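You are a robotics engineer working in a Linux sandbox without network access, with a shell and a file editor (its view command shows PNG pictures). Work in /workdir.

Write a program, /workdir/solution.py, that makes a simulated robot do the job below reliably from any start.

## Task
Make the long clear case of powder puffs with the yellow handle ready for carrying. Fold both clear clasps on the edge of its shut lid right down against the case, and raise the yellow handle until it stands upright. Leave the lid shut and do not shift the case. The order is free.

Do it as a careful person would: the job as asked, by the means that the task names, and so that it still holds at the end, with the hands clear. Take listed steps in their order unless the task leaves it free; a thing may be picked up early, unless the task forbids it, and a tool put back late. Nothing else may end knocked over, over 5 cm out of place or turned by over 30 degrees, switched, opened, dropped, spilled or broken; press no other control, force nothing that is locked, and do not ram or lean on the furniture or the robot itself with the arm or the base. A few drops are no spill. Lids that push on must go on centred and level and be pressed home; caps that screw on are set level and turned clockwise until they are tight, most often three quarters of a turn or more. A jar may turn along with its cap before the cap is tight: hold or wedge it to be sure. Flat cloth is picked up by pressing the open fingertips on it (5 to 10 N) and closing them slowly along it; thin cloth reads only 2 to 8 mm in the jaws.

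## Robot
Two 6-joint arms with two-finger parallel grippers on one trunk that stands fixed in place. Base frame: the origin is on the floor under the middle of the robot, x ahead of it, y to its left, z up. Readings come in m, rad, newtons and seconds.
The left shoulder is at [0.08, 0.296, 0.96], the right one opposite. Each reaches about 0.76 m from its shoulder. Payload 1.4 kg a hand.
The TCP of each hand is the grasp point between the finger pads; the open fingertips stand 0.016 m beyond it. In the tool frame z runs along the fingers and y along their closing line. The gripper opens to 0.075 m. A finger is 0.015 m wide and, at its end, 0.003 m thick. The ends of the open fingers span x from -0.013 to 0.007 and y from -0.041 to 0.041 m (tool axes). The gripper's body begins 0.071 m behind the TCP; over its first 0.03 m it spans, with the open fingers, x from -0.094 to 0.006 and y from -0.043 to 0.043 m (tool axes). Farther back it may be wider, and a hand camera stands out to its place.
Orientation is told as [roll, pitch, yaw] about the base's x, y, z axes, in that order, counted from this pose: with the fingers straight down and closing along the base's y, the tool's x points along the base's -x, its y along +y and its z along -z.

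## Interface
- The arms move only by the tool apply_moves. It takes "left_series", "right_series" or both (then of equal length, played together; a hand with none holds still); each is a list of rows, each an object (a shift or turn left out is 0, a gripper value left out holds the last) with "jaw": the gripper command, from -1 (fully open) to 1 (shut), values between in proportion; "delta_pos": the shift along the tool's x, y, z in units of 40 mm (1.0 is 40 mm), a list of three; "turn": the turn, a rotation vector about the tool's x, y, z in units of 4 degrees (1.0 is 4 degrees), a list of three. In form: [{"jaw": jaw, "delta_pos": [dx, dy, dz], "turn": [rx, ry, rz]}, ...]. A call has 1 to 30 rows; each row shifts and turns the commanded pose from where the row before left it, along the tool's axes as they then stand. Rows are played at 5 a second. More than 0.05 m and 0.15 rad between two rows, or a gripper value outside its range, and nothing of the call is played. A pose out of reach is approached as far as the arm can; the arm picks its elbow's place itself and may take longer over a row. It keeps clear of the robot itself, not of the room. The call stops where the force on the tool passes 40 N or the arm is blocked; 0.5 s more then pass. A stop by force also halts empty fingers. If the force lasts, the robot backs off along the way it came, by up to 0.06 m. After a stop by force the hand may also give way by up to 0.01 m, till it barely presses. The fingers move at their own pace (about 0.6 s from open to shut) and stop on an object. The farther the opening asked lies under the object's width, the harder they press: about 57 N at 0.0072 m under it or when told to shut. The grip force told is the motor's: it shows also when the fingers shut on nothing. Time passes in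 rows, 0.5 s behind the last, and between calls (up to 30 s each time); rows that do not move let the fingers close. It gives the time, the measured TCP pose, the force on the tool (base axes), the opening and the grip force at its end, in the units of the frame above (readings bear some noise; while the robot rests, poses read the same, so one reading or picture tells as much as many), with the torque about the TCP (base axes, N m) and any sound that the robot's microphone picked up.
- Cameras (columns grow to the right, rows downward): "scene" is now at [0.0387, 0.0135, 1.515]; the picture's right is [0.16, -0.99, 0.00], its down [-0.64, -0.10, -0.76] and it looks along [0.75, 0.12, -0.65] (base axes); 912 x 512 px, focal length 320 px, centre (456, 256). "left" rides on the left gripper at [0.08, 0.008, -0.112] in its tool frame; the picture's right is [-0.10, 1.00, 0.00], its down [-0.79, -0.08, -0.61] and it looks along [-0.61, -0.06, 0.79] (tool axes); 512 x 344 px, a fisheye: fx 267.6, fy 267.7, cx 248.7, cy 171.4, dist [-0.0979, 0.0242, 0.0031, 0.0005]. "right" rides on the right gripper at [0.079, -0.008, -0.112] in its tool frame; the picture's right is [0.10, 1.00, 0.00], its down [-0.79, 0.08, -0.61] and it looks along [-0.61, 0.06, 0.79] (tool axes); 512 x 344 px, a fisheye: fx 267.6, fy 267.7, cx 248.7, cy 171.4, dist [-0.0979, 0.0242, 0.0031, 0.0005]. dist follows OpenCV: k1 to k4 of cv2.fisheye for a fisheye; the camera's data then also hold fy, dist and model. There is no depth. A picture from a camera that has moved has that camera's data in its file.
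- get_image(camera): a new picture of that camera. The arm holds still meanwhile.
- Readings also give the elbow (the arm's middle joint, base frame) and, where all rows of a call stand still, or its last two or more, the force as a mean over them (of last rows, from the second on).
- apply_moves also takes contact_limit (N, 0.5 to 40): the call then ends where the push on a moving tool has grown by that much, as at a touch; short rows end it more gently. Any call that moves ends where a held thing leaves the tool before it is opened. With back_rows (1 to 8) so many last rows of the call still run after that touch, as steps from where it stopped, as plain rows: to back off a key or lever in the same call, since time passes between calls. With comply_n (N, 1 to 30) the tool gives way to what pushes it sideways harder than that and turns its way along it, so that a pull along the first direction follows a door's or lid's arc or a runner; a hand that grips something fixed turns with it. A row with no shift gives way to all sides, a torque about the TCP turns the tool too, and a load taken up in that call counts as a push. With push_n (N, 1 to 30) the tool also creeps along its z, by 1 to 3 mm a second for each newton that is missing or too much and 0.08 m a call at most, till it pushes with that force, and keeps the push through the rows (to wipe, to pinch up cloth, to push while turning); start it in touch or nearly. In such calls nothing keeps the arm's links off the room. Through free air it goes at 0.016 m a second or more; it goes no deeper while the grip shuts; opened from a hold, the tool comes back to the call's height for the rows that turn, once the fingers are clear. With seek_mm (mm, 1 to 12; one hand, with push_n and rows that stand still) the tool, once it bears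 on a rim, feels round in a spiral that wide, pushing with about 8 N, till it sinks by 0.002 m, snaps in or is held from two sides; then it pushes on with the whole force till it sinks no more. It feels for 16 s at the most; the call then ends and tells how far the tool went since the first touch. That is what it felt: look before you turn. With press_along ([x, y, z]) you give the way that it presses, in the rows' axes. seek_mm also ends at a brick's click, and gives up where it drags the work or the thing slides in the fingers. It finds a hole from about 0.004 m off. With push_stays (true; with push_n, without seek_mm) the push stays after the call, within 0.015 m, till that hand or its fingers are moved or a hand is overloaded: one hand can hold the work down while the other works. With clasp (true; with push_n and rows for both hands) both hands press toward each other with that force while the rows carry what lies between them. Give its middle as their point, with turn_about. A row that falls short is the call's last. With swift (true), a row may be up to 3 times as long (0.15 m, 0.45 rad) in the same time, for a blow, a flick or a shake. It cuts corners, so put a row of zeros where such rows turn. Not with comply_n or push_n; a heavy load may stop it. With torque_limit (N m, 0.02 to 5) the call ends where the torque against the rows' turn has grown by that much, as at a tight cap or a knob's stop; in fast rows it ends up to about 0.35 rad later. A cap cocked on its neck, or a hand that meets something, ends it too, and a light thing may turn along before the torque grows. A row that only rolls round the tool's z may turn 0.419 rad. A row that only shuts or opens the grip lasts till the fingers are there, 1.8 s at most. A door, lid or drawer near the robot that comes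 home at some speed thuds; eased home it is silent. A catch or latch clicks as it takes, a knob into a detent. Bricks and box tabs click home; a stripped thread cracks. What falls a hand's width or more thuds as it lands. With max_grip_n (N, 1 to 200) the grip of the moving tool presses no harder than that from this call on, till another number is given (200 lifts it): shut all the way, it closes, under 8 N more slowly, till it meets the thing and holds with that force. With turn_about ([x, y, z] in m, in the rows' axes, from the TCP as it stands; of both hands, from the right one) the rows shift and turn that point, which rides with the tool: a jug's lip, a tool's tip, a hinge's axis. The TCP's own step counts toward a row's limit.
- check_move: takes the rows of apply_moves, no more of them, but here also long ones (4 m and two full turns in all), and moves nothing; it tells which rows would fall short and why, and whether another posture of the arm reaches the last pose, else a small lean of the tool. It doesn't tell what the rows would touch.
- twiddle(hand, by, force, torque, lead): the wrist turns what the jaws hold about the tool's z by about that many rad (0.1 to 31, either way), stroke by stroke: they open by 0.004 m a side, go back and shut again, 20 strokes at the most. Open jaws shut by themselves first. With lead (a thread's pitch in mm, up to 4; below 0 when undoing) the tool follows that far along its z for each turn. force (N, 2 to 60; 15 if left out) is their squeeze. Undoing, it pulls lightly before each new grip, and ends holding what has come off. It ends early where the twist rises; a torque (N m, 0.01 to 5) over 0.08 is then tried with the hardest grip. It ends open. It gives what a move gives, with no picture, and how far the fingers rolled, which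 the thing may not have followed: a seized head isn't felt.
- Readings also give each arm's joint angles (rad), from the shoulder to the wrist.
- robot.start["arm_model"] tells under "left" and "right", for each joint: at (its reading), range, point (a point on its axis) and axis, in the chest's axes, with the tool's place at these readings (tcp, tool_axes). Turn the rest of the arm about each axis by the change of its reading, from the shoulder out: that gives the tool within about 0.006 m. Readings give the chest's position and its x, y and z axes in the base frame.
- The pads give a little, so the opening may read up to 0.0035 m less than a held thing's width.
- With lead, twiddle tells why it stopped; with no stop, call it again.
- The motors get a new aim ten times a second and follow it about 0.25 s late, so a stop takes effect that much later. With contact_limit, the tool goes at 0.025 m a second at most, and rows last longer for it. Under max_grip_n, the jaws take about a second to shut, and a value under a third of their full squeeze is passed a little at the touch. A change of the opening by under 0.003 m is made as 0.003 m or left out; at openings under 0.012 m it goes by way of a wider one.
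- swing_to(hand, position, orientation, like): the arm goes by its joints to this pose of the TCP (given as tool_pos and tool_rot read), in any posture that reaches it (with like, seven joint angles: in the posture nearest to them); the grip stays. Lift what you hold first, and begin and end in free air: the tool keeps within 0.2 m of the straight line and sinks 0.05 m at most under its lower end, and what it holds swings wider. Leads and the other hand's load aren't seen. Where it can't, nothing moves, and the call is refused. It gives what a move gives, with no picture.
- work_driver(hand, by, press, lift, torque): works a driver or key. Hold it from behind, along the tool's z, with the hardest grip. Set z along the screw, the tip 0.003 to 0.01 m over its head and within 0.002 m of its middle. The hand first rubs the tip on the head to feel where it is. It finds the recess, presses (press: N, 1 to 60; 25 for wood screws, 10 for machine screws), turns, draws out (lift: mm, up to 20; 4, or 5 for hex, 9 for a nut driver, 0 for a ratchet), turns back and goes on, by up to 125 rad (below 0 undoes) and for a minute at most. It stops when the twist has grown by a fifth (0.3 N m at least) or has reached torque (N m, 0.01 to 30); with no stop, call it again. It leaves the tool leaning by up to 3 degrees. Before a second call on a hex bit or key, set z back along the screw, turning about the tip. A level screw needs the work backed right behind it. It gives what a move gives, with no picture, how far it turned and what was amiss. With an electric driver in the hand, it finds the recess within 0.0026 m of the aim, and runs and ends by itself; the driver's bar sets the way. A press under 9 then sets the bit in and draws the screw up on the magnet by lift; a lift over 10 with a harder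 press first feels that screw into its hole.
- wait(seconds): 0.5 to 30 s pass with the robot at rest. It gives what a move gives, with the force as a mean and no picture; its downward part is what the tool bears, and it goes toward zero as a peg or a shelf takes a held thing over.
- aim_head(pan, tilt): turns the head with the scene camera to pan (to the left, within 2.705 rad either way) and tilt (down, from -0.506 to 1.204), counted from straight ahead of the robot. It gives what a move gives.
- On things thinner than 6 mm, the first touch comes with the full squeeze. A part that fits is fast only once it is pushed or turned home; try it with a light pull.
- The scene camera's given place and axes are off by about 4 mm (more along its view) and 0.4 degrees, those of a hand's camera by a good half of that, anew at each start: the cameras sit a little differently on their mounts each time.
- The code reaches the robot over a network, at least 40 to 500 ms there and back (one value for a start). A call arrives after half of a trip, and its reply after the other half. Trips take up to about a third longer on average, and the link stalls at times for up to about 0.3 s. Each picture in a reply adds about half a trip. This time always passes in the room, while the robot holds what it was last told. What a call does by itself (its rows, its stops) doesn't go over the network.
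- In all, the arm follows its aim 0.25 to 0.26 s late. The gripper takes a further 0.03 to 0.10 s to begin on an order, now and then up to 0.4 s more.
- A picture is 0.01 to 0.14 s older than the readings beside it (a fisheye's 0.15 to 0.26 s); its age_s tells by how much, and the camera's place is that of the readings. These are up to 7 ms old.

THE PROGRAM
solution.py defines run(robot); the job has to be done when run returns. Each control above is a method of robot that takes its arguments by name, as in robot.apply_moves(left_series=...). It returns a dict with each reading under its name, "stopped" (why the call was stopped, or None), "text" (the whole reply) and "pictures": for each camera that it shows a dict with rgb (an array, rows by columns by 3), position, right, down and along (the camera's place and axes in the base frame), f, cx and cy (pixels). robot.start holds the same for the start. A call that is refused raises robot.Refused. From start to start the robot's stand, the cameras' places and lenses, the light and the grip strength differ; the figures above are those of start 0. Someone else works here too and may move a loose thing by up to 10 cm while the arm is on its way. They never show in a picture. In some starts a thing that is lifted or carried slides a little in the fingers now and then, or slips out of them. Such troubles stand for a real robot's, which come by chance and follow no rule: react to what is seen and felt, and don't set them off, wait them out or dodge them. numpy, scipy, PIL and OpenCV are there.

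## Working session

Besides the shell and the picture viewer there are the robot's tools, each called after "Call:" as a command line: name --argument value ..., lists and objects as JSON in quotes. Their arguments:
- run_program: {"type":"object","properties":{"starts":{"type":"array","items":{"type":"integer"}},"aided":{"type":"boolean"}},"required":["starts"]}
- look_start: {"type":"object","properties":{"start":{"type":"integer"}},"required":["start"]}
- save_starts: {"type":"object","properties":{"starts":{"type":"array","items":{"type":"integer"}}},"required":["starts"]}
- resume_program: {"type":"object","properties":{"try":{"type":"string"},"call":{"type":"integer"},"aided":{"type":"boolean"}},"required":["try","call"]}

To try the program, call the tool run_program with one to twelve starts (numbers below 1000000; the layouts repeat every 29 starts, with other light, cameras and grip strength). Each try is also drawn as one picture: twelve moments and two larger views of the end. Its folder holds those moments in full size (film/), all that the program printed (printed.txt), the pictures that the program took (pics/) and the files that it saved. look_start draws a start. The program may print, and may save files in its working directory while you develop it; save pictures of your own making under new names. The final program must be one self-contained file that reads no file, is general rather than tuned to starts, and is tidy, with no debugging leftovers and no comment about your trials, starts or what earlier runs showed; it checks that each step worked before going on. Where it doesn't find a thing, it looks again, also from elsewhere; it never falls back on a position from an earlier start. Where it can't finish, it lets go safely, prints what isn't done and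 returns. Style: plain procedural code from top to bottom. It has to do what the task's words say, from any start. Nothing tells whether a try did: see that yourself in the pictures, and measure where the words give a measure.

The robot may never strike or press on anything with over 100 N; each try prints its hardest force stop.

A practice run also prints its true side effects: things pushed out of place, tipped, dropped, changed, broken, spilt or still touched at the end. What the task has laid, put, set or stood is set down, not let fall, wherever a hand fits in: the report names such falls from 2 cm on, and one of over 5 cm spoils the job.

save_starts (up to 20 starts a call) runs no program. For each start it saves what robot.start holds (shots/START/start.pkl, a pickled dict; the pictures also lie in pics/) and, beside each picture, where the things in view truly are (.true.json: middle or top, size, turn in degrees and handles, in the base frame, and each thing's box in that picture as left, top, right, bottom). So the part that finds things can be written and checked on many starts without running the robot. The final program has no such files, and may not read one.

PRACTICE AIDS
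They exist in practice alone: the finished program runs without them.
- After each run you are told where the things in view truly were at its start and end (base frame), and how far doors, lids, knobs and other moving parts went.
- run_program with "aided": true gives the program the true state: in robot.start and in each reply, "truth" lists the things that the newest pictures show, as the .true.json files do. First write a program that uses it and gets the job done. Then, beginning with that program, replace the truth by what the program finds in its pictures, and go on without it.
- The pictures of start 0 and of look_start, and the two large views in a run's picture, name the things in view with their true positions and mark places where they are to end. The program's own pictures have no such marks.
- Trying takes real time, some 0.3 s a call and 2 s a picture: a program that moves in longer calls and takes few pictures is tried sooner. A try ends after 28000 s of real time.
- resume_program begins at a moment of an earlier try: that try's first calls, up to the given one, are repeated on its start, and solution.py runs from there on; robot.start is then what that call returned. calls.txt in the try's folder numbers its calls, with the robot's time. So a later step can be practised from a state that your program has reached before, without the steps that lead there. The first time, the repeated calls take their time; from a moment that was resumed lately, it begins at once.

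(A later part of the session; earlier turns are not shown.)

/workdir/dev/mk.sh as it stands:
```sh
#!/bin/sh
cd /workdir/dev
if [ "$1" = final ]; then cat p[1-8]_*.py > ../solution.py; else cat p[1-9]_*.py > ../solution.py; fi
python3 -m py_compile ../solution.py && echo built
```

Call:
run_program --starts '[2901,2933,2965,3000,3016,3051,3079,3108,3154,3163,3200,3231]' --aided false

```text
start 2901: the program ran to its end; ended at 143 s after 72 calls; force stops 0; side effects: none; picture: runs/037_start2901/film.png
truly, at the start (base frame, m): left clasp middle [0.42, 0.029, 0.817], turned to 74.8 degrees (shut 0.0, open 100.0); carry handle middle [0.537, 0.042, 0.829], turned to -0.0 degrees (shut 0.0, open 90.0); stained powder puff middle [0.425, 0.101, 0.779]; powder puff middle [0.433, 0.093, 0.778]; powder puff middle [0.443, 0.09, 0.779]; powder puff middle [0.449, 0.085, 0.78]; powder puff middle [0.457, 0.068, 0.777]; powder puff middle [0.466, 0.066, 0.776]; powder puff middle [0.472, 0.061, 0.78]; powder puff middle [0.475, 0.051, 0.777]; puff case lid middle [0.516, 0.021, 0.822], turned to -0.0 degrees (shut 0.0, open 184.0); powder puff middle [0.49, 0.048, 0.778]; powder puff middle [0.49, 0.036, 0.777]; powder puff middle [0.508, 0.033, 0.779]; powder puff middle [0.508, 0.021, 0.777]; powder puff middle [0.531, -0.007, 0.777]
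truly, at the end (base frame, m): left clasp middle [0.426, 0.035, 0.807], turned to -0.0 degrees (shut 0.0, open 100.0); right clasp middle [0.534, -0.067, 0.807], turned to -0.0 degrees (shut 0.0, open 100.0); carry handle middle [0.519, 0.025, 0.858], turned to 90.1 degrees (shut 0.0, open 90.0); powder compact lid middle [0.208, 0.579, 0.799], turned to 110.0 degrees (shut 0.0, open 125.0); powder compact middle [0.162, 0.545, 0.756], turned -53.0 degrees; stained powder puff middle [0.425, 0.102, 0.779]; powder puff middle [0.434, 0.094, 0.778]; powder puff middle [0.443, 0.092, 0.779]; powder puff middle [0.45, 0.086, 0.78]; powder puff middle [0.458, 0.07, 0.777]; powder puff middle [0.467, 0.068, 0.776]; swatch tile middle [0.042, 0.622, 0.753], turned -41.0 degrees; powder puff middle [0.474, 0.063, 0.78]; powder puff middle [0.477, 0.053, 0.777]; locking flap middle [0.693, 0.385, 0.893], turned to -0.0 degrees (shut 0.0, open 100.0); powder puff middle [0.492, 0.051, 0.778]
truly, parts that move: left clasp turns from 0 (shut) to 100 (open) degrees: 74.8 at the start, -0 to 74.8 on the way, -0 at the end; carry handle turns from 0 (shut) to 90 (open) degrees: -0 at the start, -0 to 90.1 on the way, 90.1 at the end; puff case lid turns from 0 (shut) to 184 (open) degrees: -0 at the start, -0 to 0.1 on the way, -0 at the end; powder compact lid turns from 0 (shut) to 125 (open) degrees: 110 at the start, 110 to 110 on the way, 110 at the end; right clasp turns from 0 (shut) to 100 (open) degrees: 74.8 at the start, -0 to 74.8 on the way, -0 at the end; locking flap turns from 0 (shut) to 100 (open) degrees: -0 at the start, -0 to -0 on the way, -0 at the end
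Both clasps clicked shut and the handle stands upright.

start 2933: the program ran to its end; ended at 151 s after 76 calls; force stops 0; side effects: none; picture: runs/037_start2933/film.png
truly, at the start (base frame, m): left clasp middle [0.42, 0.029, 0.817], turned to 74.8 degrees (shut 0.0, open 100.0); carry handle middle [0.537, 0.042, 0.829], turned to -0.0 degrees (shut 0.0, open 90.0); stained powder puff middle [0.425, 0.101, 0.779]; powder puff middle [0.433, 0.092, 0.778]; powder puff middle [0.443, 0.09, 0.779]; powder puff middle [0.449, 0.084, 0.78]; powder puff middle [0.457, 0.068, 0.777]; powder puff middle [0.472, 0.061, 0.78]; powder puff middle [0.475, 0.051, 0.777]; puff case lid middle [0.516, 0.021, 0.822], turned to -0.0 degrees (shut 0.0, open 184.0); powder puff middle [0.49, 0.048, 0.778]; powder puff middle [0.49, 0.036, 0.777]; powder puff middle [0.508, 0.032, 0.779]; powder puff middle [0.508, 0.021, 0.777]; puff case middle [0.514, 0.019, 0.779], turned -45.0 degrees; powder puff middle [0.519, 0.008, 0.775]
truly, at the end (base frame, m): left clasp middle [0.423, 0.035, 0.807], turned to -0.0 degrees (shut 0.0, open 100.0); right clasp middle [0.529, -0.068, 0.807], turned to -0.0 degrees (shut 0.0, open 100.0); carry handle middle [0.515, 0.024, 0.858], turned to 90.0 degrees (shut 0.0, open 90.0); stained powder puff middle [0.423, 0.102, 0.779]; powder puff middle [0.431, 0.094, 0.778]; powder puff middle [0.44, 0.091, 0.779]; powder puff middle [0.447, 0.086, 0.78]; powder puff middle [0.455, 0.07, 0.777]; powder puff middle [0.464, 0.068, 0.776]; powder puff middle [0.471, 0.063, 0.78]; powder puff middle [0.474, 0.053, 0.777]; locking flap middle [0.693, 0.385, 0.893], turned to -0.0 degrees (shut 0.0, open 100.0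); powder puff middle [0.488, 0.05, 0.778]
truly, parts that move: left clasp turns from 0 (shut) to 100 (open) degrees: 74.8 at the start, -0 to 74.8 on the way, -0 at the end; carry handle turns from 0 (shut) to 90 (open) degrees: -0 at the start, -0 to 90 on the way, 90 at the end; puff case lid turns from 0 (shut) to 184 (open) degrees: -0 at the start, -0 to -0 on the way, -0 at the end; powder compact lid turns from 0 (shut) to 125 (open) degrees: 110 at the start, 110 to 110 on the way, 110 at the end; right clasp turns from 0 (shut) to 100 (open) degrees: 74.8 at the start, -0 to 74.8 on the way, -0 at the end; locking flap turns from 0 (shut) to 100 (open) degrees: -0 at the start, -0 to -0 on the way, -0 at the end
Both clasps clicked shut and the handle stands upright.

start 2965: the program ran to its end; ended at 131 s after 67 calls; force stops 0; side effects: none; picture: runs/037_start2965/film.png
truly, at the start (base frame, m): left clasp middle [0.42, 0.029, 0.817], turned to 74.8 degrees (shut 0.0, open 100.0); carry handle middle [0.537, 0.042, 0.829], turned to -0.0 degrees (shut 0.0, open 90.0); stained powder puff middle [0.425, 0.101, 0.779]; powder puff middle [0.433, 0.093, 0.778]; powder puff middle [0.443, 0.09, 0.779]; powder puff middle [0.449, 0.085, 0.78]; powder puff middle [0.457, 0.068, 0.777]; powder puff middle [0.472, 0.061, 0.78]; powder puff middle [0.475, 0.051, 0.777]; puff case lid middle [0.516, 0.021, 0.822], turned to -0.0 degrees (shut 0.0, open 184.0); powder puff middle [0.49, 0.048, 0.778]; powder puff middle [0.49, 0.036, 0.777]; powder puff middle [0.508, 0.033, 0.779]; powder puff middle [0.508, 0.021, 0.777]; puff case middle [0.514, 0.019, 0.779], turned -45.0 degrees; powder puff middle [0.519, 0.009, 0.775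]
truly, at the end (base frame, m): left clasp middle [0.429, 0.038, 0.807], turned to -0.0 degrees (shut 0.0, open 100.0); right clasp middle [0.535, -0.065, 0.807], turned to -0.0 degrees (shut 0.0, open 100.0); carry handle middle [0.521, 0.027, 0.858], turned to 90.6 degrees (shut 0.0, open 90.0); powder compact lid middle [0.208, 0.579, 0.799], turned to 110.0 degrees (shut 0.0, open 125.0); powder compact middle [0.162, 0.545, 0.756], turned -53.0 degrees; stained powder puff middle [0.428, 0.105, 0.779]; powder puff middle [0.437, 0.097, 0.778]; powder puff middle [0.446, 0.095, 0.779]; powder puff middle [0.452, 0.089, 0.78]; swatch tile middle [0.042, 0.622, 0.753], turned -41.0 degrees; powder puff middle [0.461, 0.073, 0.777]; powder puff middle [0.47, 0.071, 0.776]; powder puff middle [0.476, 0.066, 0.78]; locking flap middle [0.693, 0.385, 0.893], turned to -0.0 degrees (shut 0.0, open 100.0); powder puff middle [0.479, 0.056, 0.777]
truly, parts that move: left clasp turns from 0 (shut) to 100 (open) degrees: 74.8 at the start, -0 to 74.8 on the way, -0 at the end; carry handle turns from 0 (shut) to 90 (open) degrees: -0 at the start, -0 to 90.6 on the way, 90.6 at the end; puff case lid turns from 0 (shut) to 184 (open) degrees: -0 at the start, -0 to -0 on the way, -0 at the end; powder compact lid turns from 0 (shut) to 125 (open) degrees: 110 at the start, 110 to 110 on the way, 110 at the end; right clasp turns from 0 (shut) to 100 (open) degrees: 74.8 at the start, -0 to 74.8 on the way, -0 at the end; locking flap turns from 0 (shut) to 100 (open) degrees: -0 at the start, -0 to -0 on the way, -0 at the end
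Both clasps clicked shut and the handle stands upright.

start 3000: the program ran to its end; ended at 172 s after 76 calls; force stops 0; side effects: none; picture: runs/037_start3000/film.png
truly, at the start (base frame, m): left clasp middle [0.42, 0.029, 0.817], turned to 74.8 degrees (shut 0.0, open 100.0); carry handle middle [0.537, 0.042, 0.829], turned to -0.0 degrees (shut 0.0, open 90.0); stained powder puff middle [0.425, 0.101, 0.779]; powder puff middle [0.433, 0.093, 0.778]; powder puff middle [0.443, 0.09, 0.779]; powder puff middle [0.449, 0.085, 0.78]; powder puff middle [0.457, 0.068, 0.777]; powder puff middle [0.466, 0.066, 0.776]; powder puff middle [0.472, 0.061, 0.78]; powder puff middle [0.475, 0.051, 0.777]; puff case lid middle [0.516, 0.021, 0.822], turned to -0.0 degrees (shut 0.0, open 184.0); powder puff middle [0.49, 0.048, 0.778]; powder puff middle [0.49, 0.036, 0.777]; powder puff middle [0.508, 0.033, 0.779]; powder puff middle [0.508, 0.021, 0.777]; powder puff middle [0.531, -0.007, 0.777]
truly, at the end (base frame, m): left clasp middle [0.427, 0.034, 0.807], turned to -0.0 degrees (shut 0.0, open 100.0); right clasp middle [0.533, -0.069, 0.807], turned to -0.0 degrees (shut 0.0, open 100.0); carry handle middle [0.519, 0.022, 0.858], turned to 91.4 degrees (shut 0.0, open 90.0); powder compact lid middle [0.208, 0.579, 0.799], turned to 110.0 degrees (shut 0.0, open 125.0); powder compact middle [0.162, 0.545, 0.756], turned -53.0 degrees; stained powder puff middle [0.427, 0.101, 0.779]; powder puff middle [0.435, 0.093, 0.778]; powder puff middle [0.444, 0.09, 0.779]; powder puff middle [0.451, 0.085, 0.78]; powder puff middle [0.459, 0.069, 0.777]; powder puff middle [0.468, 0.067, 0.776]; powder puff middle [0.475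, 0.062, 0.78]; powder puff middle [0.477, 0.052, 0.777]; locking flap middle [0.693, 0.385, 0.893], turned to -0.0 degrees (shut 0.0, open 100.0)
truly, parts that move: left clasp turns from 0 (shut) to 100 (open) degrees: 74.8 at the start, -0 to 74.8 on the way, -0 at the end; carry handle turns from 0 (shut) to 90 (open) degrees: -0 at the start, -0 to 91.4 on the way, 91.4 at the end; puff case lid turns from 0 (shut) to 184 (open) degrees: -0 at the start, -0 to 0.2 on the way, -0 at the end; powder compact lid turns from 0 (shut) to 125 (open) degrees: 110 at the start, 110 to 110 on the way, 110 at the end; right clasp turns from 0 (shut) to 100 (open) degrees: 74.8 at the start, -0 to 74.8 on the way, -0 at the end; locking flap turns from 0 (shut) to 100 (open) degrees: -0 at the start, -0 to -0 on the way, -0 at the end
Both clasps clicked shut and the handle stands upright.

start 3016: the program ran to its end; ended at 148 s after 68 calls; force stops 0; side effects: none; picture: runs/037_start3016/film.png
truly, at the start (base frame, m): left clasp middle [0.455, 0.135, 0.817], turned to 74.8 degrees (shut 0.0, open 100.0); right clasp middle [0.56, 0.031, 0.817], turned to 74.8 degrees (shut 0.0, open 100.0); carry handle middle [0.572, 0.148, 0.829], turned to -0.0 degrees (shut 0.0, open 90.0); stained powder puff middle [0.46, 0.207, 0.779]; powder puff middle [0.469, 0.198, 0.778]; powder puff middle [0.478, 0.196, 0.779]; powder puff middle [0.484, 0.191, 0.78]; powder puff middle [0.492, 0.174, 0.777]; powder puff middle [0.501, 0.172, 0.776]; powder puff middle [0.508, 0.167, 0.78]; powder puff middle [0.51, 0.157, 0.777]; powder puff middle [0.525, 0.154, 0.778]; puff case lid middle [0.552, 0.127, 0.822], turned to -0.0 degrees (shut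 0.0, open 184.0); powder puff middle [0.525, 0.142, 0.777]; powder puff middle [0.543, 0.139, 0.779]; powder puff middle [0.543, 0.127, 0.777]
truly, at the end (base frame, m): left clasp middle [0.463, 0.142, 0.807], turned to -0.0 degrees (shut 0.0, open 100.0); right clasp middle [0.568, 0.038, 0.807], turned to -0.0 degrees (shut 0.0, open 100.0); carry handle middle [0.556, 0.131, 0.858], turned to 87.3 degrees (shut 0.0, open 90.0); stained powder puff middle [0.463, 0.209, 0.779]; powder puff middle [0.472, 0.201, 0.778]; powder puff middle [0.481, 0.198, 0.779]; powder puff middle [0.487, 0.193, 0.78]; powder compact lid middle [0.243, 0.685, 0.799], turned to 110.0 degrees (shut 0.0, open 125.0); powder puff middle [0.495, 0.177, 0.777]; powder compact middle [0.198, 0.651, 0.756], turned -53.0 degrees; powder puff middle [0.505, 0.174, 0.776]; powder puff middle [0.511, 0.169, 0.78]; powder puff middle [0.513, 0.159, 0.777]; powder puff middle [0.528, 0.157, 0.778]; powder puff middle [0.528, 0.144, 0.777]; puff case lid middle [0.555, 0.13, 0.822], turned to -0.0 degrees (shut 0.0, open 184.0)
truly, parts that move: left clasp turns from 0 (shut) to 100 (open) degrees: 74.8 at the start, -0 to 74.8 on the way, -0 at the end; right clasp turns from 0 (shut) to 100 (open) degrees: 74.8 at the start, -0 to 74.8 on the way, -0 at the end; carry handle turns from 0 (shut) to 90 (open) degrees: -0 at the start, -0 to 87.3 on the way, 87.3 at the end; puff case lid turns from 0 (shut) to 184 (open) degrees: -0 at the start, -0 to 0.1 on the way, -0 at the end; powder compact lid turns from 0 (shut) to 125 (open) degrees: 110 at the start, 110 to 110 on the way, 110 at the end
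Both clasps clicked shut and the handle stands upright.

start 3051: the program ran to its end; ended at 145 s after 69 calls; force stops 0; side effects: none; picture: runs/037_start3051/film.png
truly, at the start (base frame, m): carry handle middle [0.572, 0.148, 0.829], turned to -0.0 degrees (shut 0.0, open 90.0); stained powder puff middle [0.46, 0.207, 0.779]; powder puff middle [0.468, 0.199, 0.778]; powder puff middle [0.478, 0.196, 0.779]; powder puff middle [0.484, 0.191, 0.78]; powder puff middle [0.492, 0.175, 0.777]; powder puff middle [0.501, 0.172, 0.776]; powder puff middle [0.508, 0.167, 0.78]; powder puff middle [0.51, 0.157, 0.777]; powder puff middle [0.525, 0.154, 0.778]; puff case lid middle [0.552, 0.127, 0.822], turned to -0.0 degrees (shut 0.0, open 184.0); powder puff middle [0.525, 0.142, 0.777]; powder puff middle [0.543, 0.139, 0.779]; powder puff middle [0.543, 0.127, 0.777]; puff case middle [0.55, 0.125, 0.779], turned -45.0 degrees; powder puff middle [0.554, 0.115, 0.775]
truly, at the end (base frame, m): left clasp middle [0.46, 0.143, 0.807], turned to -0.0 degrees (shut 0.0, open 100.0); right clasp middle [0.565, 0.039, 0.807], turned to -0.0 degrees (shut 0.0, open 100.0); carry handle middle [0.552, 0.131, 0.858], turned to 88.7 degrees (shut 0.0, open 90.0); stained powder puff middle [0.461, 0.21, 0.779]; powder puff middle [0.469, 0.202, 0.778]; powder puff middle [0.478, 0.199, 0.779]; powder puff middle [0.484, 0.194, 0.78]; powder compact lid middle [0.243, 0.685, 0.799], turned to 110.0 degrees (shut 0.0, open 125.0); powder puff middle [0.492, 0.178, 0.777]; powder compact middle [0.198, 0.651, 0.756], turned -53.0 degrees; powder puff middle [0.502, 0.175, 0.776]; powder puff middle [0.508, 0.17, 0.78]; powder puff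 middle [0.511, 0.16, 0.777]; powder puff middle [0.526, 0.157, 0.778]; powder puff middle [0.526, 0.145, 0.777]; puff case lid middle [0.552, 0.131, 0.822], turned to -0.0 degrees (shut 0.0, open 184.0)
truly, parts that move: carry handle turns from 0 (shut) to 90 (open) degrees: -0 at the start, -0 to 88.7 on the way, 88.7 at the end; puff case lid turns from 0 (shut) to 184 (open) degrees: -0 at the start, -0 to -0 on the way, -0 at the end; powder compact lid turns from 0 (shut) to 125 (open) degrees: 110 at the start, 110 to 110 on the way, 110 at the end; left clasp turns from 0 (shut) to 100 (open) degrees: 74.8 at the start, -0 to 74.8 on the way, -0 at the end; right clasp turns from 0 (shut) to 100 (open) degrees: 74.8 at the start, -0 to 74.8 on the way, -0 at the end
Both clasps clicked shut and the handle stands upright.

start 3079: the program ran to its end; ended at 141 s after 69 calls; force stops 0; side effects: none; picture: runs/037_start3079/film.png
truly, at the start (base frame, m): left clasp middle [0.317, -0.326, 0.817], turned to 74.8 degrees (shut 0.0, open 100.0); right clasp middle [0.317, -0.474, 0.817], turned to 74.8 degrees (shut 0.0, open 100.0); carry handle middle [0.409, -0.4, 0.829], turned to -0.0 degrees (shut 0.0, open 90.0); puff case lid middle [0.38, -0.4, 0.822], turned to -0.0 degrees (shut 0.0, open 184.0); powder puff middle [0.37, -0.43, 0.777]; powder puff middle [0.375, -0.421, 0.778]; powder puff middle [0.369, -0.438, 0.776]; powder puff middle [0.374, -0.394, 0.777]; powder puff middle [0.373, -0.411, 0.775]; stained powder puff middle [0.372, -0.453, 0.777]; powder puff middle [0.382, -0.386, 0.779]; powder puff middle [0.382, -0.462, 0.782]; powder puff middle [0.372, -0.371, 0.777]; puff case middle [0.377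, -0.4, 0.779], turned -90.0 degrees; powder puff middle [0.38, -0.363, 0.778]; powder puff middle [0.372, -0.35, 0.777]
truly, at the end (base frame, m): left clasp middle [0.325, -0.327, 0.807], turned to -0.0 degrees (shut 0.0, open 100.0); right clasp middle [0.327, -0.475, 0.807], turned to -0.0 degrees (shut 0.0, open 100.0); carry handle middle [0.383, -0.4, 0.858], turned to 87.9 degrees (shut 0.0, open 90.0); puff case lid middle [0.382, -0.4, 0.822], turned to -0.0 degrees (shut 0.0, open 184.0); powder puff middle [0.374, -0.371, 0.777]; powder puff middle [0.373, -0.351, 0.777]; powder puff middle [0.379, -0.341, 0.78]; powder puff middle [0.376, -0.395, 0.777]; powder puff middle [0.384, -0.387, 0.779]; powder puff middle [0.382, -0.363, 0.778]; powder puff middle [0.373, -0.325, 0.777]; powder puff middle [0.378, -0.421, 0.778]; powder puff middle [0.378, -0.333, 0.776]; powder puff middle [0.376, -0.411, 0.775]; powder puff middle [0.373, -0.431, 0.777]; powder puff middle [0.378, -0.308, 0.78]
truly, parts that move: left clasp turns from 0 (shut) to 100 (open) degrees: 74.8 at the start, -0 to 74.8 on the way, -0 at the end; right clasp turns from 0 (shut) to 100 (open) degrees: 74.8 at the start, -0 to 74.8 on the way, -0 at the end; carry handle turns from 0 (shut) to 90 (open) degrees: -0 at the start, -0 to 87.9 on the way, 87.9 at the end; puff case lid turns from 0 (shut) to 184 (open) degrees: -0 at the start, -0 to -0 on the way, -0 at the end
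Both clasps clicked shut and the handle stands upright.

start 3108: the program ran to its end; ended at 128 s after 70 calls; force stops 0; side effects: none; picture: runs/037_start3108/film.png
truly, at the start (base frame, m): left clasp middle [0.317, -0.326, 0.817], turned to 74.8 degrees (shut 0.0, open 100.0); right clasp middle [0.317, -0.474, 0.817], turned to 74.8 degrees (shut 0.0, open 100.0); carry handle middle [0.409, -0.4, 0.829], turned to -0.0 degrees (shut 0.0, open 90.0); puff case lid middle [0.38, -0.4, 0.822], turned to -0.0 degrees (shut 0.0, open 184.0); stained powder puff middle [0.372, -0.279, 0.779]; powder puff middle [0.372, -0.291, 0.778]; powder puff middle [0.377, -0.308, 0.78]; powder puff middle [0.377, -0.299, 0.779]; powder puff middle [0.371, -0.325, 0.777]; powder puff middle [0.377, -0.341, 0.78]; powder puff middle [0.376, -0.333, 0.776]; powder puff middle [0.372, -0.35, 0.777]; powder puff middle [0.372, -0.371, 0.777]; powder puff middle [0.38, -0.363, 0.778]; powder puff middle [0.382, -0.386, 0.779]; powder puff middle [0.374, -0.394, 0.777]
truly, at the end (base frame, m): left clasp middle [0.321, -0.328, 0.807], turned to -0.0 degrees (shut 0.0, open 100.0); right clasp middle [0.324, -0.475, 0.807], turned to -0.0 degrees (shut 0.0, open 100.0); carry handle middle [0.38, -0.4, 0.858], turned to 88.3 degrees (shut 0.0, open 90.0); puff case lid middle [0.379, -0.4, 0.822], turned to -0.0 degrees (shut 0.0, open 184.0); powder puff middle [0.37, -0.371, 0.777]; powder puff middle [0.37, -0.351, 0.777]; powder puff middle [0.375, -0.341, 0.78]; powder puff middle [0.373, -0.395, 0.777]; powder puff middle [0.38, -0.386, 0.779]; powder puff middle [0.379, -0.363, 0.778]; powder puff middle [0.369, -0.325, 0.777]; powder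 puff middle [0.374, -0.421, 0.778]; powder puff middle [0.372, -0.411, 0.775]; powder puff middle [0.374, -0.333, 0.776]; powder puff middle [0.37, -0.431, 0.777]; powder puff middle [0.374, -0.308, 0.78]
truly, parts that move: left clasp turns from 0 (shut) to 100 (open) degrees: 74.8 at the start, -0 to 74.8 on the way, -0 at the end; right clasp turns from 0 (shut) to 100 (open) degrees: 74.8 at the start, -0 to 74.8 on the way, -0 at the end; carry handle turns from 0 (shut) to 90 (open) degrees: -0 at the start, -0 to 88.3 on the way, 88.3 at the end; puff case lid turns from 0 (shut) to 184 (open) degrees: -0 at the start, -0 to -0 on the way, -0 at the end
Both clasps clicked shut and the handle stands upright.

start 3154: the program ran to its end; ended at 132 s after 69 calls; force stops 0; side effects: none; picture: runs/037_start3154/film.png
truly, at the start (base frame, m): left clasp middle [0.384, 0.065, 0.817], turned to 74.8 degrees (shut 0.0, open 100.0); carry handle middle [0.501, 0.077, 0.829], turned to -0.0 degrees (shut 0.0, open 90.0); stained powder puff middle [0.39, 0.136, 0.779]; powder puff middle [0.398, 0.128, 0.778]; powder puff middle [0.407, 0.125, 0.779]; powder puff middle [0.413, 0.12, 0.78]; powder puff middle [0.421, 0.104, 0.777]; powder puff middle [0.431, 0.101, 0.776]; powder puff middle [0.437, 0.096, 0.78]; powder puff middle [0.44, 0.086, 0.777]; puff case lid middle [0.481, 0.057, 0.822], turned to -0.0 degrees (shut 0.0, open 184.0); powder puff middle [0.455, 0.084, 0.778]; powder puff middle [0.455, 0.071, 0.777]; powder puff middle [0.473, 0.068, 0.779]; powder puff middle [0.473, 0.057, 0.777]; puff case middle [0.479, 0.055, 0.779], turned -45.0 degrees
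truly, at the end (base frame, m): left clasp middle [0.394, 0.07, 0.807], turned to -0.0 degrees (shut 0.0, open 100.0); right clasp middle [0.499, -0.034, 0.807], turned to -0.0 degrees (shut 0.0, open 100.0); carry handle middle [0.486, 0.058, 0.858], turned to 90.9 degrees (shut 0.0, open 90.0); stained powder puff middle [0.394, 0.137, 0.779]; powder puff middle [0.402, 0.129, 0.778]; powder puff middle [0.412, 0.126, 0.779]; powder puff middle [0.418, 0.121, 0.78]; powder puff middle [0.426, 0.105, 0.777]; powder puff middle [0.435, 0.102, 0.776]; powder puff middle [0.442, 0.097, 0.78]; powder puff middle [0.444, 0.087, 0.777]; locking flap middle [0.658, 0.421, 0.893], turned to -0.0 degrees (shut 0.0, open 100.0); powder puff middle [0.459, 0.085, 0.778]; powder puff middle [0.459, 0.073, 0.777]; puff case lid middle [0.486, 0.058, 0.822], turned to -0.0 degrees (shut 0.0, open 184.0); powder puff middle [0.477, 0.069, 0.779]
truly, parts that move: left clasp turns from 0 (shut) to 100 (open) degrees: 74.8 at the start, -0 to 74.8 on the way, -0 at the end; carry handle turns from 0 (shut) to 90 (open) degrees: -0 at the start, -0 to 90.9 on the way, 90.9 at the end; puff case lid turns from 0 (shut) to 184 (open) degrees: -0 at the start, -0 to -0 on the way, -0 at the end; right clasp turns from 0 (shut) to 100 (open) degrees: 74.8 at the start, -0 to 74.8 on the way, -0 at the end; powder compact lid turns from 0 (shut) to 125 (open) degrees: 110 at the start, 110 to 110 on the way, 110 at the end; locking flap turns from 0 (shut) to 100 (open) degrees: -0 at the start, -0 to -0 on the way, -0 at the end
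Both clasps clicked shut and the handle stands upright.

start 3163: the program ran to its end; ended at 135 s after 65 calls; force stops 1, the hardest at 40 N; side effects: none; picture: runs/037_start3163/film.png
truly, at the start (base frame, m): left clasp middle [0.455, 0.065, 0.817], turned to 74.8 degrees (shut 0.0, open 100.0); carry handle middle [0.572, 0.077, 0.829], turned to -0.0 degrees (shut 0.0, open 90.0); stained powder puff middle [0.46, 0.136, 0.779]; powder puff middle [0.468, 0.128, 0.778]; powder puff middle [0.478, 0.125, 0.779]; powder puff middle [0.484, 0.12, 0.78]; powder puff middle [0.492, 0.104, 0.777]; powder puff middle [0.501, 0.101, 0.776]; powder puff middle [0.508, 0.096, 0.78]; powder puff middle [0.51, 0.086, 0.777]; puff case lid middle [0.552, 0.057, 0.822], turned to -0.0 degrees (shut 0.0, open 184.0); powder puff middle [0.525, 0.084, 0.778]; powder puff middle [0.525, 0.071, 0.777]; powder puff middle [0.543, 0.068, 0.779]; powder puff middle [0.543, 0.057, 0.777]; puff case middle [0.55, 0.055, 0.779], turned -45.0 degrees
truly, at the end (base frame, m): left clasp middle [0.467, 0.077, 0.807], turned to -0.0 degrees (shut 0.0, open 100.0); right clasp middle [0.575, -0.024, 0.807], turned to -0.0 degrees (shut 0.0, open 100.0); carry handle middle [0.56, 0.068, 0.858], turned to 89.0 degrees (shut 0.0, open 90.0); powder compact lid middle [0.243, 0.614, 0.799], turned to 110.0 degrees (shut 0.0, open 125.0); powder compact middle [0.198, 0.58, 0.756], turned -53.0 degrees; stained powder puff middle [0.47, 0.152, 0.779]; powder puff middle [0.473, 0.135, 0.778]; powder puff middle [0.483, 0.134, 0.779]; powder puff middle [0.495, 0.134, 0.78]; powder puff middle [0.498, 0.112, 0.777]; powder puff middle [0.508, 0.11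, 0.776]; swatch tile middle [0.078, 0.658, 0.753], turned -41.0 degrees; powder puff middle [0.514, 0.105, 0.78]; powder puff middle [0.517, 0.095, 0.777]; powder puff middle [0.538, 0.1, 0.777]
truly, parts that move: left clasp turns from 0 (shut) to 100 (open) degrees: 74.8 at the start, -0 to 74.8 on the way, -0 at the end; carry handle turns from 0 (shut) to 90 (open) degrees: -0 at the start, -0 to 89 on the way, 89 at the end; puff case lid turns from 0 (shut) to 184 (open) degrees: -0 at the start, -0 to 0.3 on the way, -0 at the end; powder compact lid turns from 0 (shut) to 125 (open) degrees: 110 at the start, 110 to 110 on the way, 110 at the end; right clasp turns from 0 (shut) to 100 (open) degrees: 74.8 at the start, -0 to 74.8 on the way, -0 at the end
Both clasps clicked shut and the handle stands upright.

start 3200: the program ran to its end; ended at 141 s after 67 calls; force stops 0; side effects: none; picture: runs/037_start3200/film.png
truly, at the start (base frame, m): left clasp middle [0.455, 0.065, 0.817], turned to 74.8 degrees (shut 0.0, open 100.0); right clasp middle [0.56, -0.04, 0.817], turned to 74.8 degrees (shut 0.0, open 100.0); carry handle middle [0.572, 0.077, 0.829], turned to -0.0 degrees (shut 0.0, open 90.0); stained powder puff middle [0.46, 0.136, 0.779]; powder puff middle [0.469, 0.128, 0.778]; powder puff middle [0.478, 0.125, 0.779]; powder puff middle [0.484, 0.12, 0.78]; powder puff middle [0.492, 0.104, 0.777]; powder puff middle [0.501, 0.101, 0.776]; powder puff middle [0.508, 0.096, 0.78]; powder puff middle [0.51, 0.086, 0.777]; powder puff middle [0.525, 0.083, 0.778]; powder puff middle [0.525, 0.071, 0.777]; puff case lid middle [0.552, 0.057, 0.822], turned to -0.0 degrees (shut 0.0, open 184.0); powder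 puff middle [0.543, 0.068, 0.779]; powder puff middle [0.543, 0.056, 0.777]
truly, at the end (base frame, m): left clasp middle [0.463, 0.069, 0.807], turned to -0.0 degrees (shut 0.0, open 100.0); right clasp middle [0.57, -0.033, 0.807], turned to -0.0 degrees (shut 0.0, open 100.0); carry handle middle [0.555, 0.058, 0.858], turned to 91.7 degrees (shut 0.0, open 90.0); powder compact lid middle [0.243, 0.614, 0.799], turned to 110.0 degrees (shut 0.0, open 125.0); powder compact middle [0.198, 0.58, 0.756], turned -53.0 degrees; stained powder puff middle [0.462, 0.137, 0.779]; powder puff middle [0.471, 0.128, 0.778]; powder puff middle [0.48, 0.126, 0.779]; powder puff middle [0.486, 0.121, 0.78]; powder puff middle [0.495, 0.105, 0.777]; powder puff middle [0.504, 0.103, 0.776]; powder puff middle [0.511, 0.098, 0.78]; powder puff middle [0.513, 0.087, 0.777]
truly, parts that move: left clasp turns from 0 (shut) to 100 (open) degrees: 74.8 at the start, -0 to 74.8 on the way, -0 at the end; right clasp turns from 0 (shut) to 100 (open) degrees: 74.8 at the start, -0 to 74.8 on the way, -0 at the end; carry handle turns from 0 (shut) to 90 (open) degrees: -0 at the start, -0 to 91.7 on the way, 91.7 at the end; puff case lid turns from 0 (shut) to 184 (open) degrees: -0 at the start, -0 to -0 on the way, -0 at the end; powder compact lid turns from 0 (shut) to 125 (open) degrees: 110 at the start, 110 to 110 on the way, 110 at the end
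Both clasps clicked shut and the handle stands upright.

start 3231: the program ran to its end; ended at 133 s after 66 calls; force stops 0; side effects: none; picture: runs/037_start3231/film.png
truly, at the start (base frame, m): left clasp middle [0.455, 0.065, 0.817], turned to 74.8 degrees (shut 0.0, open 100.0); carry handle middle [0.572, 0.077, 0.829], turned to -0.0 degrees (shut 0.0, open 90.0); stained powder puff middle [0.46, 0.136, 0.779]; powder puff middle [0.469, 0.128, 0.778]; powder puff middle [0.478, 0.125, 0.779]; powder puff middle [0.484, 0.12, 0.78]; powder puff middle [0.492, 0.104, 0.777]; powder puff middle [0.508, 0.096, 0.78]; powder puff middle [0.51, 0.086, 0.777]; powder puff middle [0.525, 0.083, 0.778]; puff case lid middle [0.552, 0.057, 0.822], turned to -0.0 degrees (shut 0.0, open 184.0); powder puff middle [0.525, 0.071, 0.777]; powder puff middle [0.543, 0.068, 0.779]; powder puff middle [0.543, 0.056, 0.777]; puff case middle [0.55, 0.055, 0.779], turned -45.0 degrees; powder puff middle [0.554, 0.044, 0.775]
truly, at the end (base frame, m): left clasp middle [0.458, 0.068, 0.807], turned to -0.0 degrees (shut 0.0, open 100.0); right clasp middle [0.565, -0.035, 0.807], turned to -0.0 degrees (shut 0.0, open 100.0); carry handle middle [0.551, 0.058, 0.858], turned to 89.0 degrees (shut 0.0, open 90.0); powder compact lid middle [0.243, 0.614, 0.799], turned to 110.0 degrees (shut 0.0, open 125.0); powder compact middle [0.198, 0.58, 0.756], turned -53.0 degrees; stained powder puff middle [0.458, 0.135, 0.779]; powder puff middle [0.466, 0.127, 0.778]; powder puff middle [0.475, 0.124, 0.779]; powder puff middle [0.482, 0.119, 0.78]; powder puff middle [0.49, 0.103, 0.777]; powder puff middle [0.5, 0.101, 0.776]; swatch tile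 middle [0.078, 0.658, 0.753], turned -41.0 degrees; powder puff middle [0.506, 0.096, 0.78]; powder puff middle [0.509, 0.086, 0.777]; powder puff middle [0.524, 0.084, 0.778]
truly, parts that move: left clasp turns from 0 (shut) to 100 (open) degrees: 74.8 at the start, -0 to 74.8 on the way, -0 at the end; carry handle turns from 0 (shut) to 90 (open) degrees: -0 at the start, -0 to 89 on the way, 89 at the end; puff case lid turns from 0 (shut) to 184 (open) degrees: -0 at the start, -0 to -0 on the way, -0 at the end; powder compact lid turns from 0 (shut) to 125 (open) degrees: 110 at the start, 110 to 110 on the way, 110 at the end; right clasp turns from 0 (shut) to 100 (open) degrees: 74.8 at the start, -0 to 74.8 on the way, -0 at the end
Both clasps clicked shut and the handle stands upright.
```

View /workdir/runs/037_start3163/film.png

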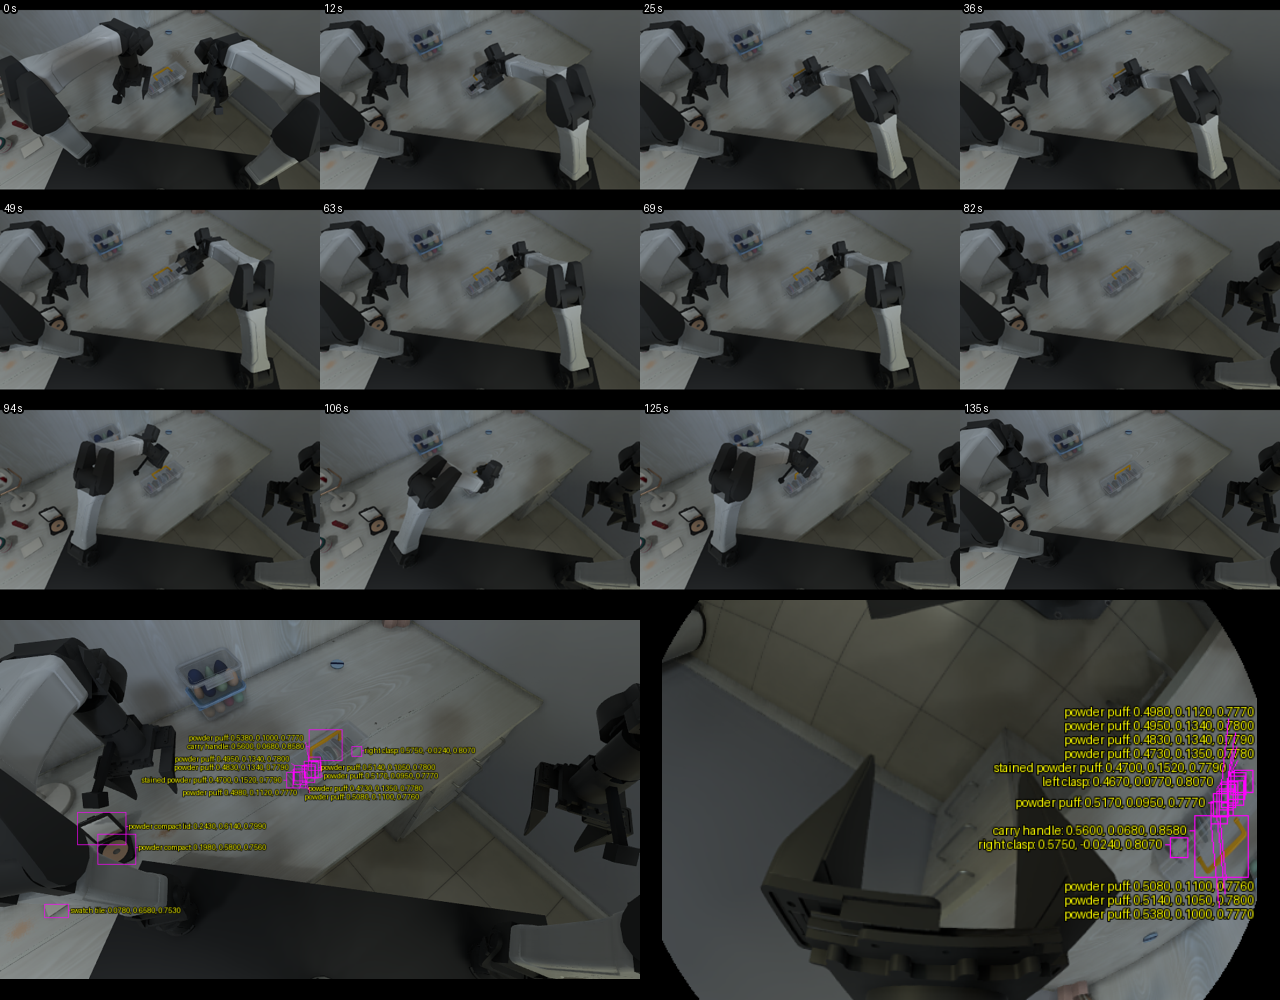

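```bash
cd /workdir/runs; sed -n 1,42p 037_start3163/calls.txt | cut -c1-120 | paste - - ; cd ../dev; ./mk.sh
```

```text
1 1.3 s check_move	2 4.4 s apply_moves
3 7.3 s apply_moves	4 7.5 s get_image
5 8.3 s check_move	6 12.2 s apply_moves
7 12.4 s get_image	8 13.9 s apply_moves
9 14.1 s get_image	10 17.5 s apply_moves
11 21.8 s apply_moves	12 25.1 s apply_moves
13 30.9 s apply_moves	14 32.0 s apply_moves
15 33.1 s apply_moves	16 35.2 s apply_moves
17 36.3 s apply_moves	18 39.0 s apply_moves
19 40.5 s apply_moves	20 42.2 s apply_moves
21 43.5 s apply_moves	22 46.0 s apply_moves
23 46.6 s check_move	24 48.7 s apply_moves
25 49.8 s apply_moves	26 50.0 s get_image
27 51.5 s apply_moves	28 51.7 s get_image
29 55.0 s apply_moves	30 59.5 s apply_moves
31 63.2 s apply_moves	32 69.1 s apply_moves
33 70.2 s apply_moves	34 71.1 s apply_moves
35 72.2 s apply_moves	36 73.3 s apply_moves
37 74.4 s apply_moves	38 76.9 s apply_moves
39 82.0 s apply_moves	40 85.3 s apply_moves
41 85.5 s get_image	42 88.7 s apply_moves
built
```

Call:
run_program --starts '[3163]' --aided true

```text
start 3163: the program ran to its end; ended at 147 s after 72 calls; force stops 0; side effects: none; picture: runs/038_start3163/film.png
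truly, at the start (base frame, m): left clasp middle [0.455, 0.065, 0.817], turned to 74.8 degrees (shut 0.0, open 100.0); carry handle middle [0.572, 0.077, 0.829], turned to -0.0 degrees (shut 0.0, open 90.0); stained powder puff middle [0.46, 0.136, 0.779]; powder puff middle [0.468, 0.128, 0.778]; powder puff middle [0.478, 0.125, 0.779]; powder puff middle [0.484, 0.12, 0.78]; powder puff middle [0.492, 0.104, 0.777]; powder puff middle [0.501, 0.101, 0.776]; powder puff middle [0.508, 0.096, 0.78]; powder puff middle [0.51, 0.086, 0.777]; puff case lid middle [0.552, 0.057, 0.822], turned to -0.0 degrees (shut 0.0, open 184.0); powder puff middle [0.525, 0.084, 0.778]; powder puff middle [0.525, 0.071, 0.777]; powder puff middle [0.543, 0.068, 0.779]; powder puff middle [0.543, 0.057, 0.777]; puff case middle [0.55, 0.055, 0.779], turned -45.0 degrees
truly, at the end (base frame, m): left clasp middle [0.47, 0.072, 0.807], turned to -0.0 degrees (shut 0.0, open 100.0); right clasp middle [0.576, -0.031, 0.807], turned to -0.0 degrees (shut 0.0, open 100.0); carry handle middle [0.562, 0.06, 0.858], turned to 90.9 degrees (shut 0.0, open 90.0); powder compact lid middle [0.243, 0.614, 0.799], turned to 110.0 degrees (shut 0.0, open 125.0); powder compact middle [0.198, 0.58, 0.756], turned -53.0 degrees; stained powder puff middle [0.466, 0.137, 0.779]; powder puff middle [0.475, 0.129, 0.778]; powder puff middle [0.486, 0.13, 0.779]; powder puff middle [0.495, 0.127, 0.78]; powder puff middle [0.504, 0.11, 0.777]; swatch tile middle [0.078, 0.658, 0.753], turned -41.0 degrees; powder puff middle [0.513, 0.108, 0.776]; powder puff middle [0.518, 0.102, 0.78]; powder puff middle [0.522, 0.093, 0.777]
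truly, parts that move: left clasp turns from 0 (shut) to 100 (open) degrees: 74.8 at the start, -0 to 74.8 on the way, -0 at the end; carry handle turns from 0 (shut) to 90 (open) degrees: -0 at the start, -0 to 90.9 on the way, 90.9 at the end; puff case lid turns from 0 (shut) to 184 (open) degrees: -0 at the start, -0 to -0 on the way, -0 at the end; powder compact lid turns from 0 (shut) to 125 (open) degrees: 110 at the start, 110 to 110 on the way, 110 at the end; right clasp turns from 0 (shut) to 100 (open) degrees: 74.8 at the start, -0 to 74.8 on the way, -0 at the end
Both clasps clicked shut and the handle stands upright.
```

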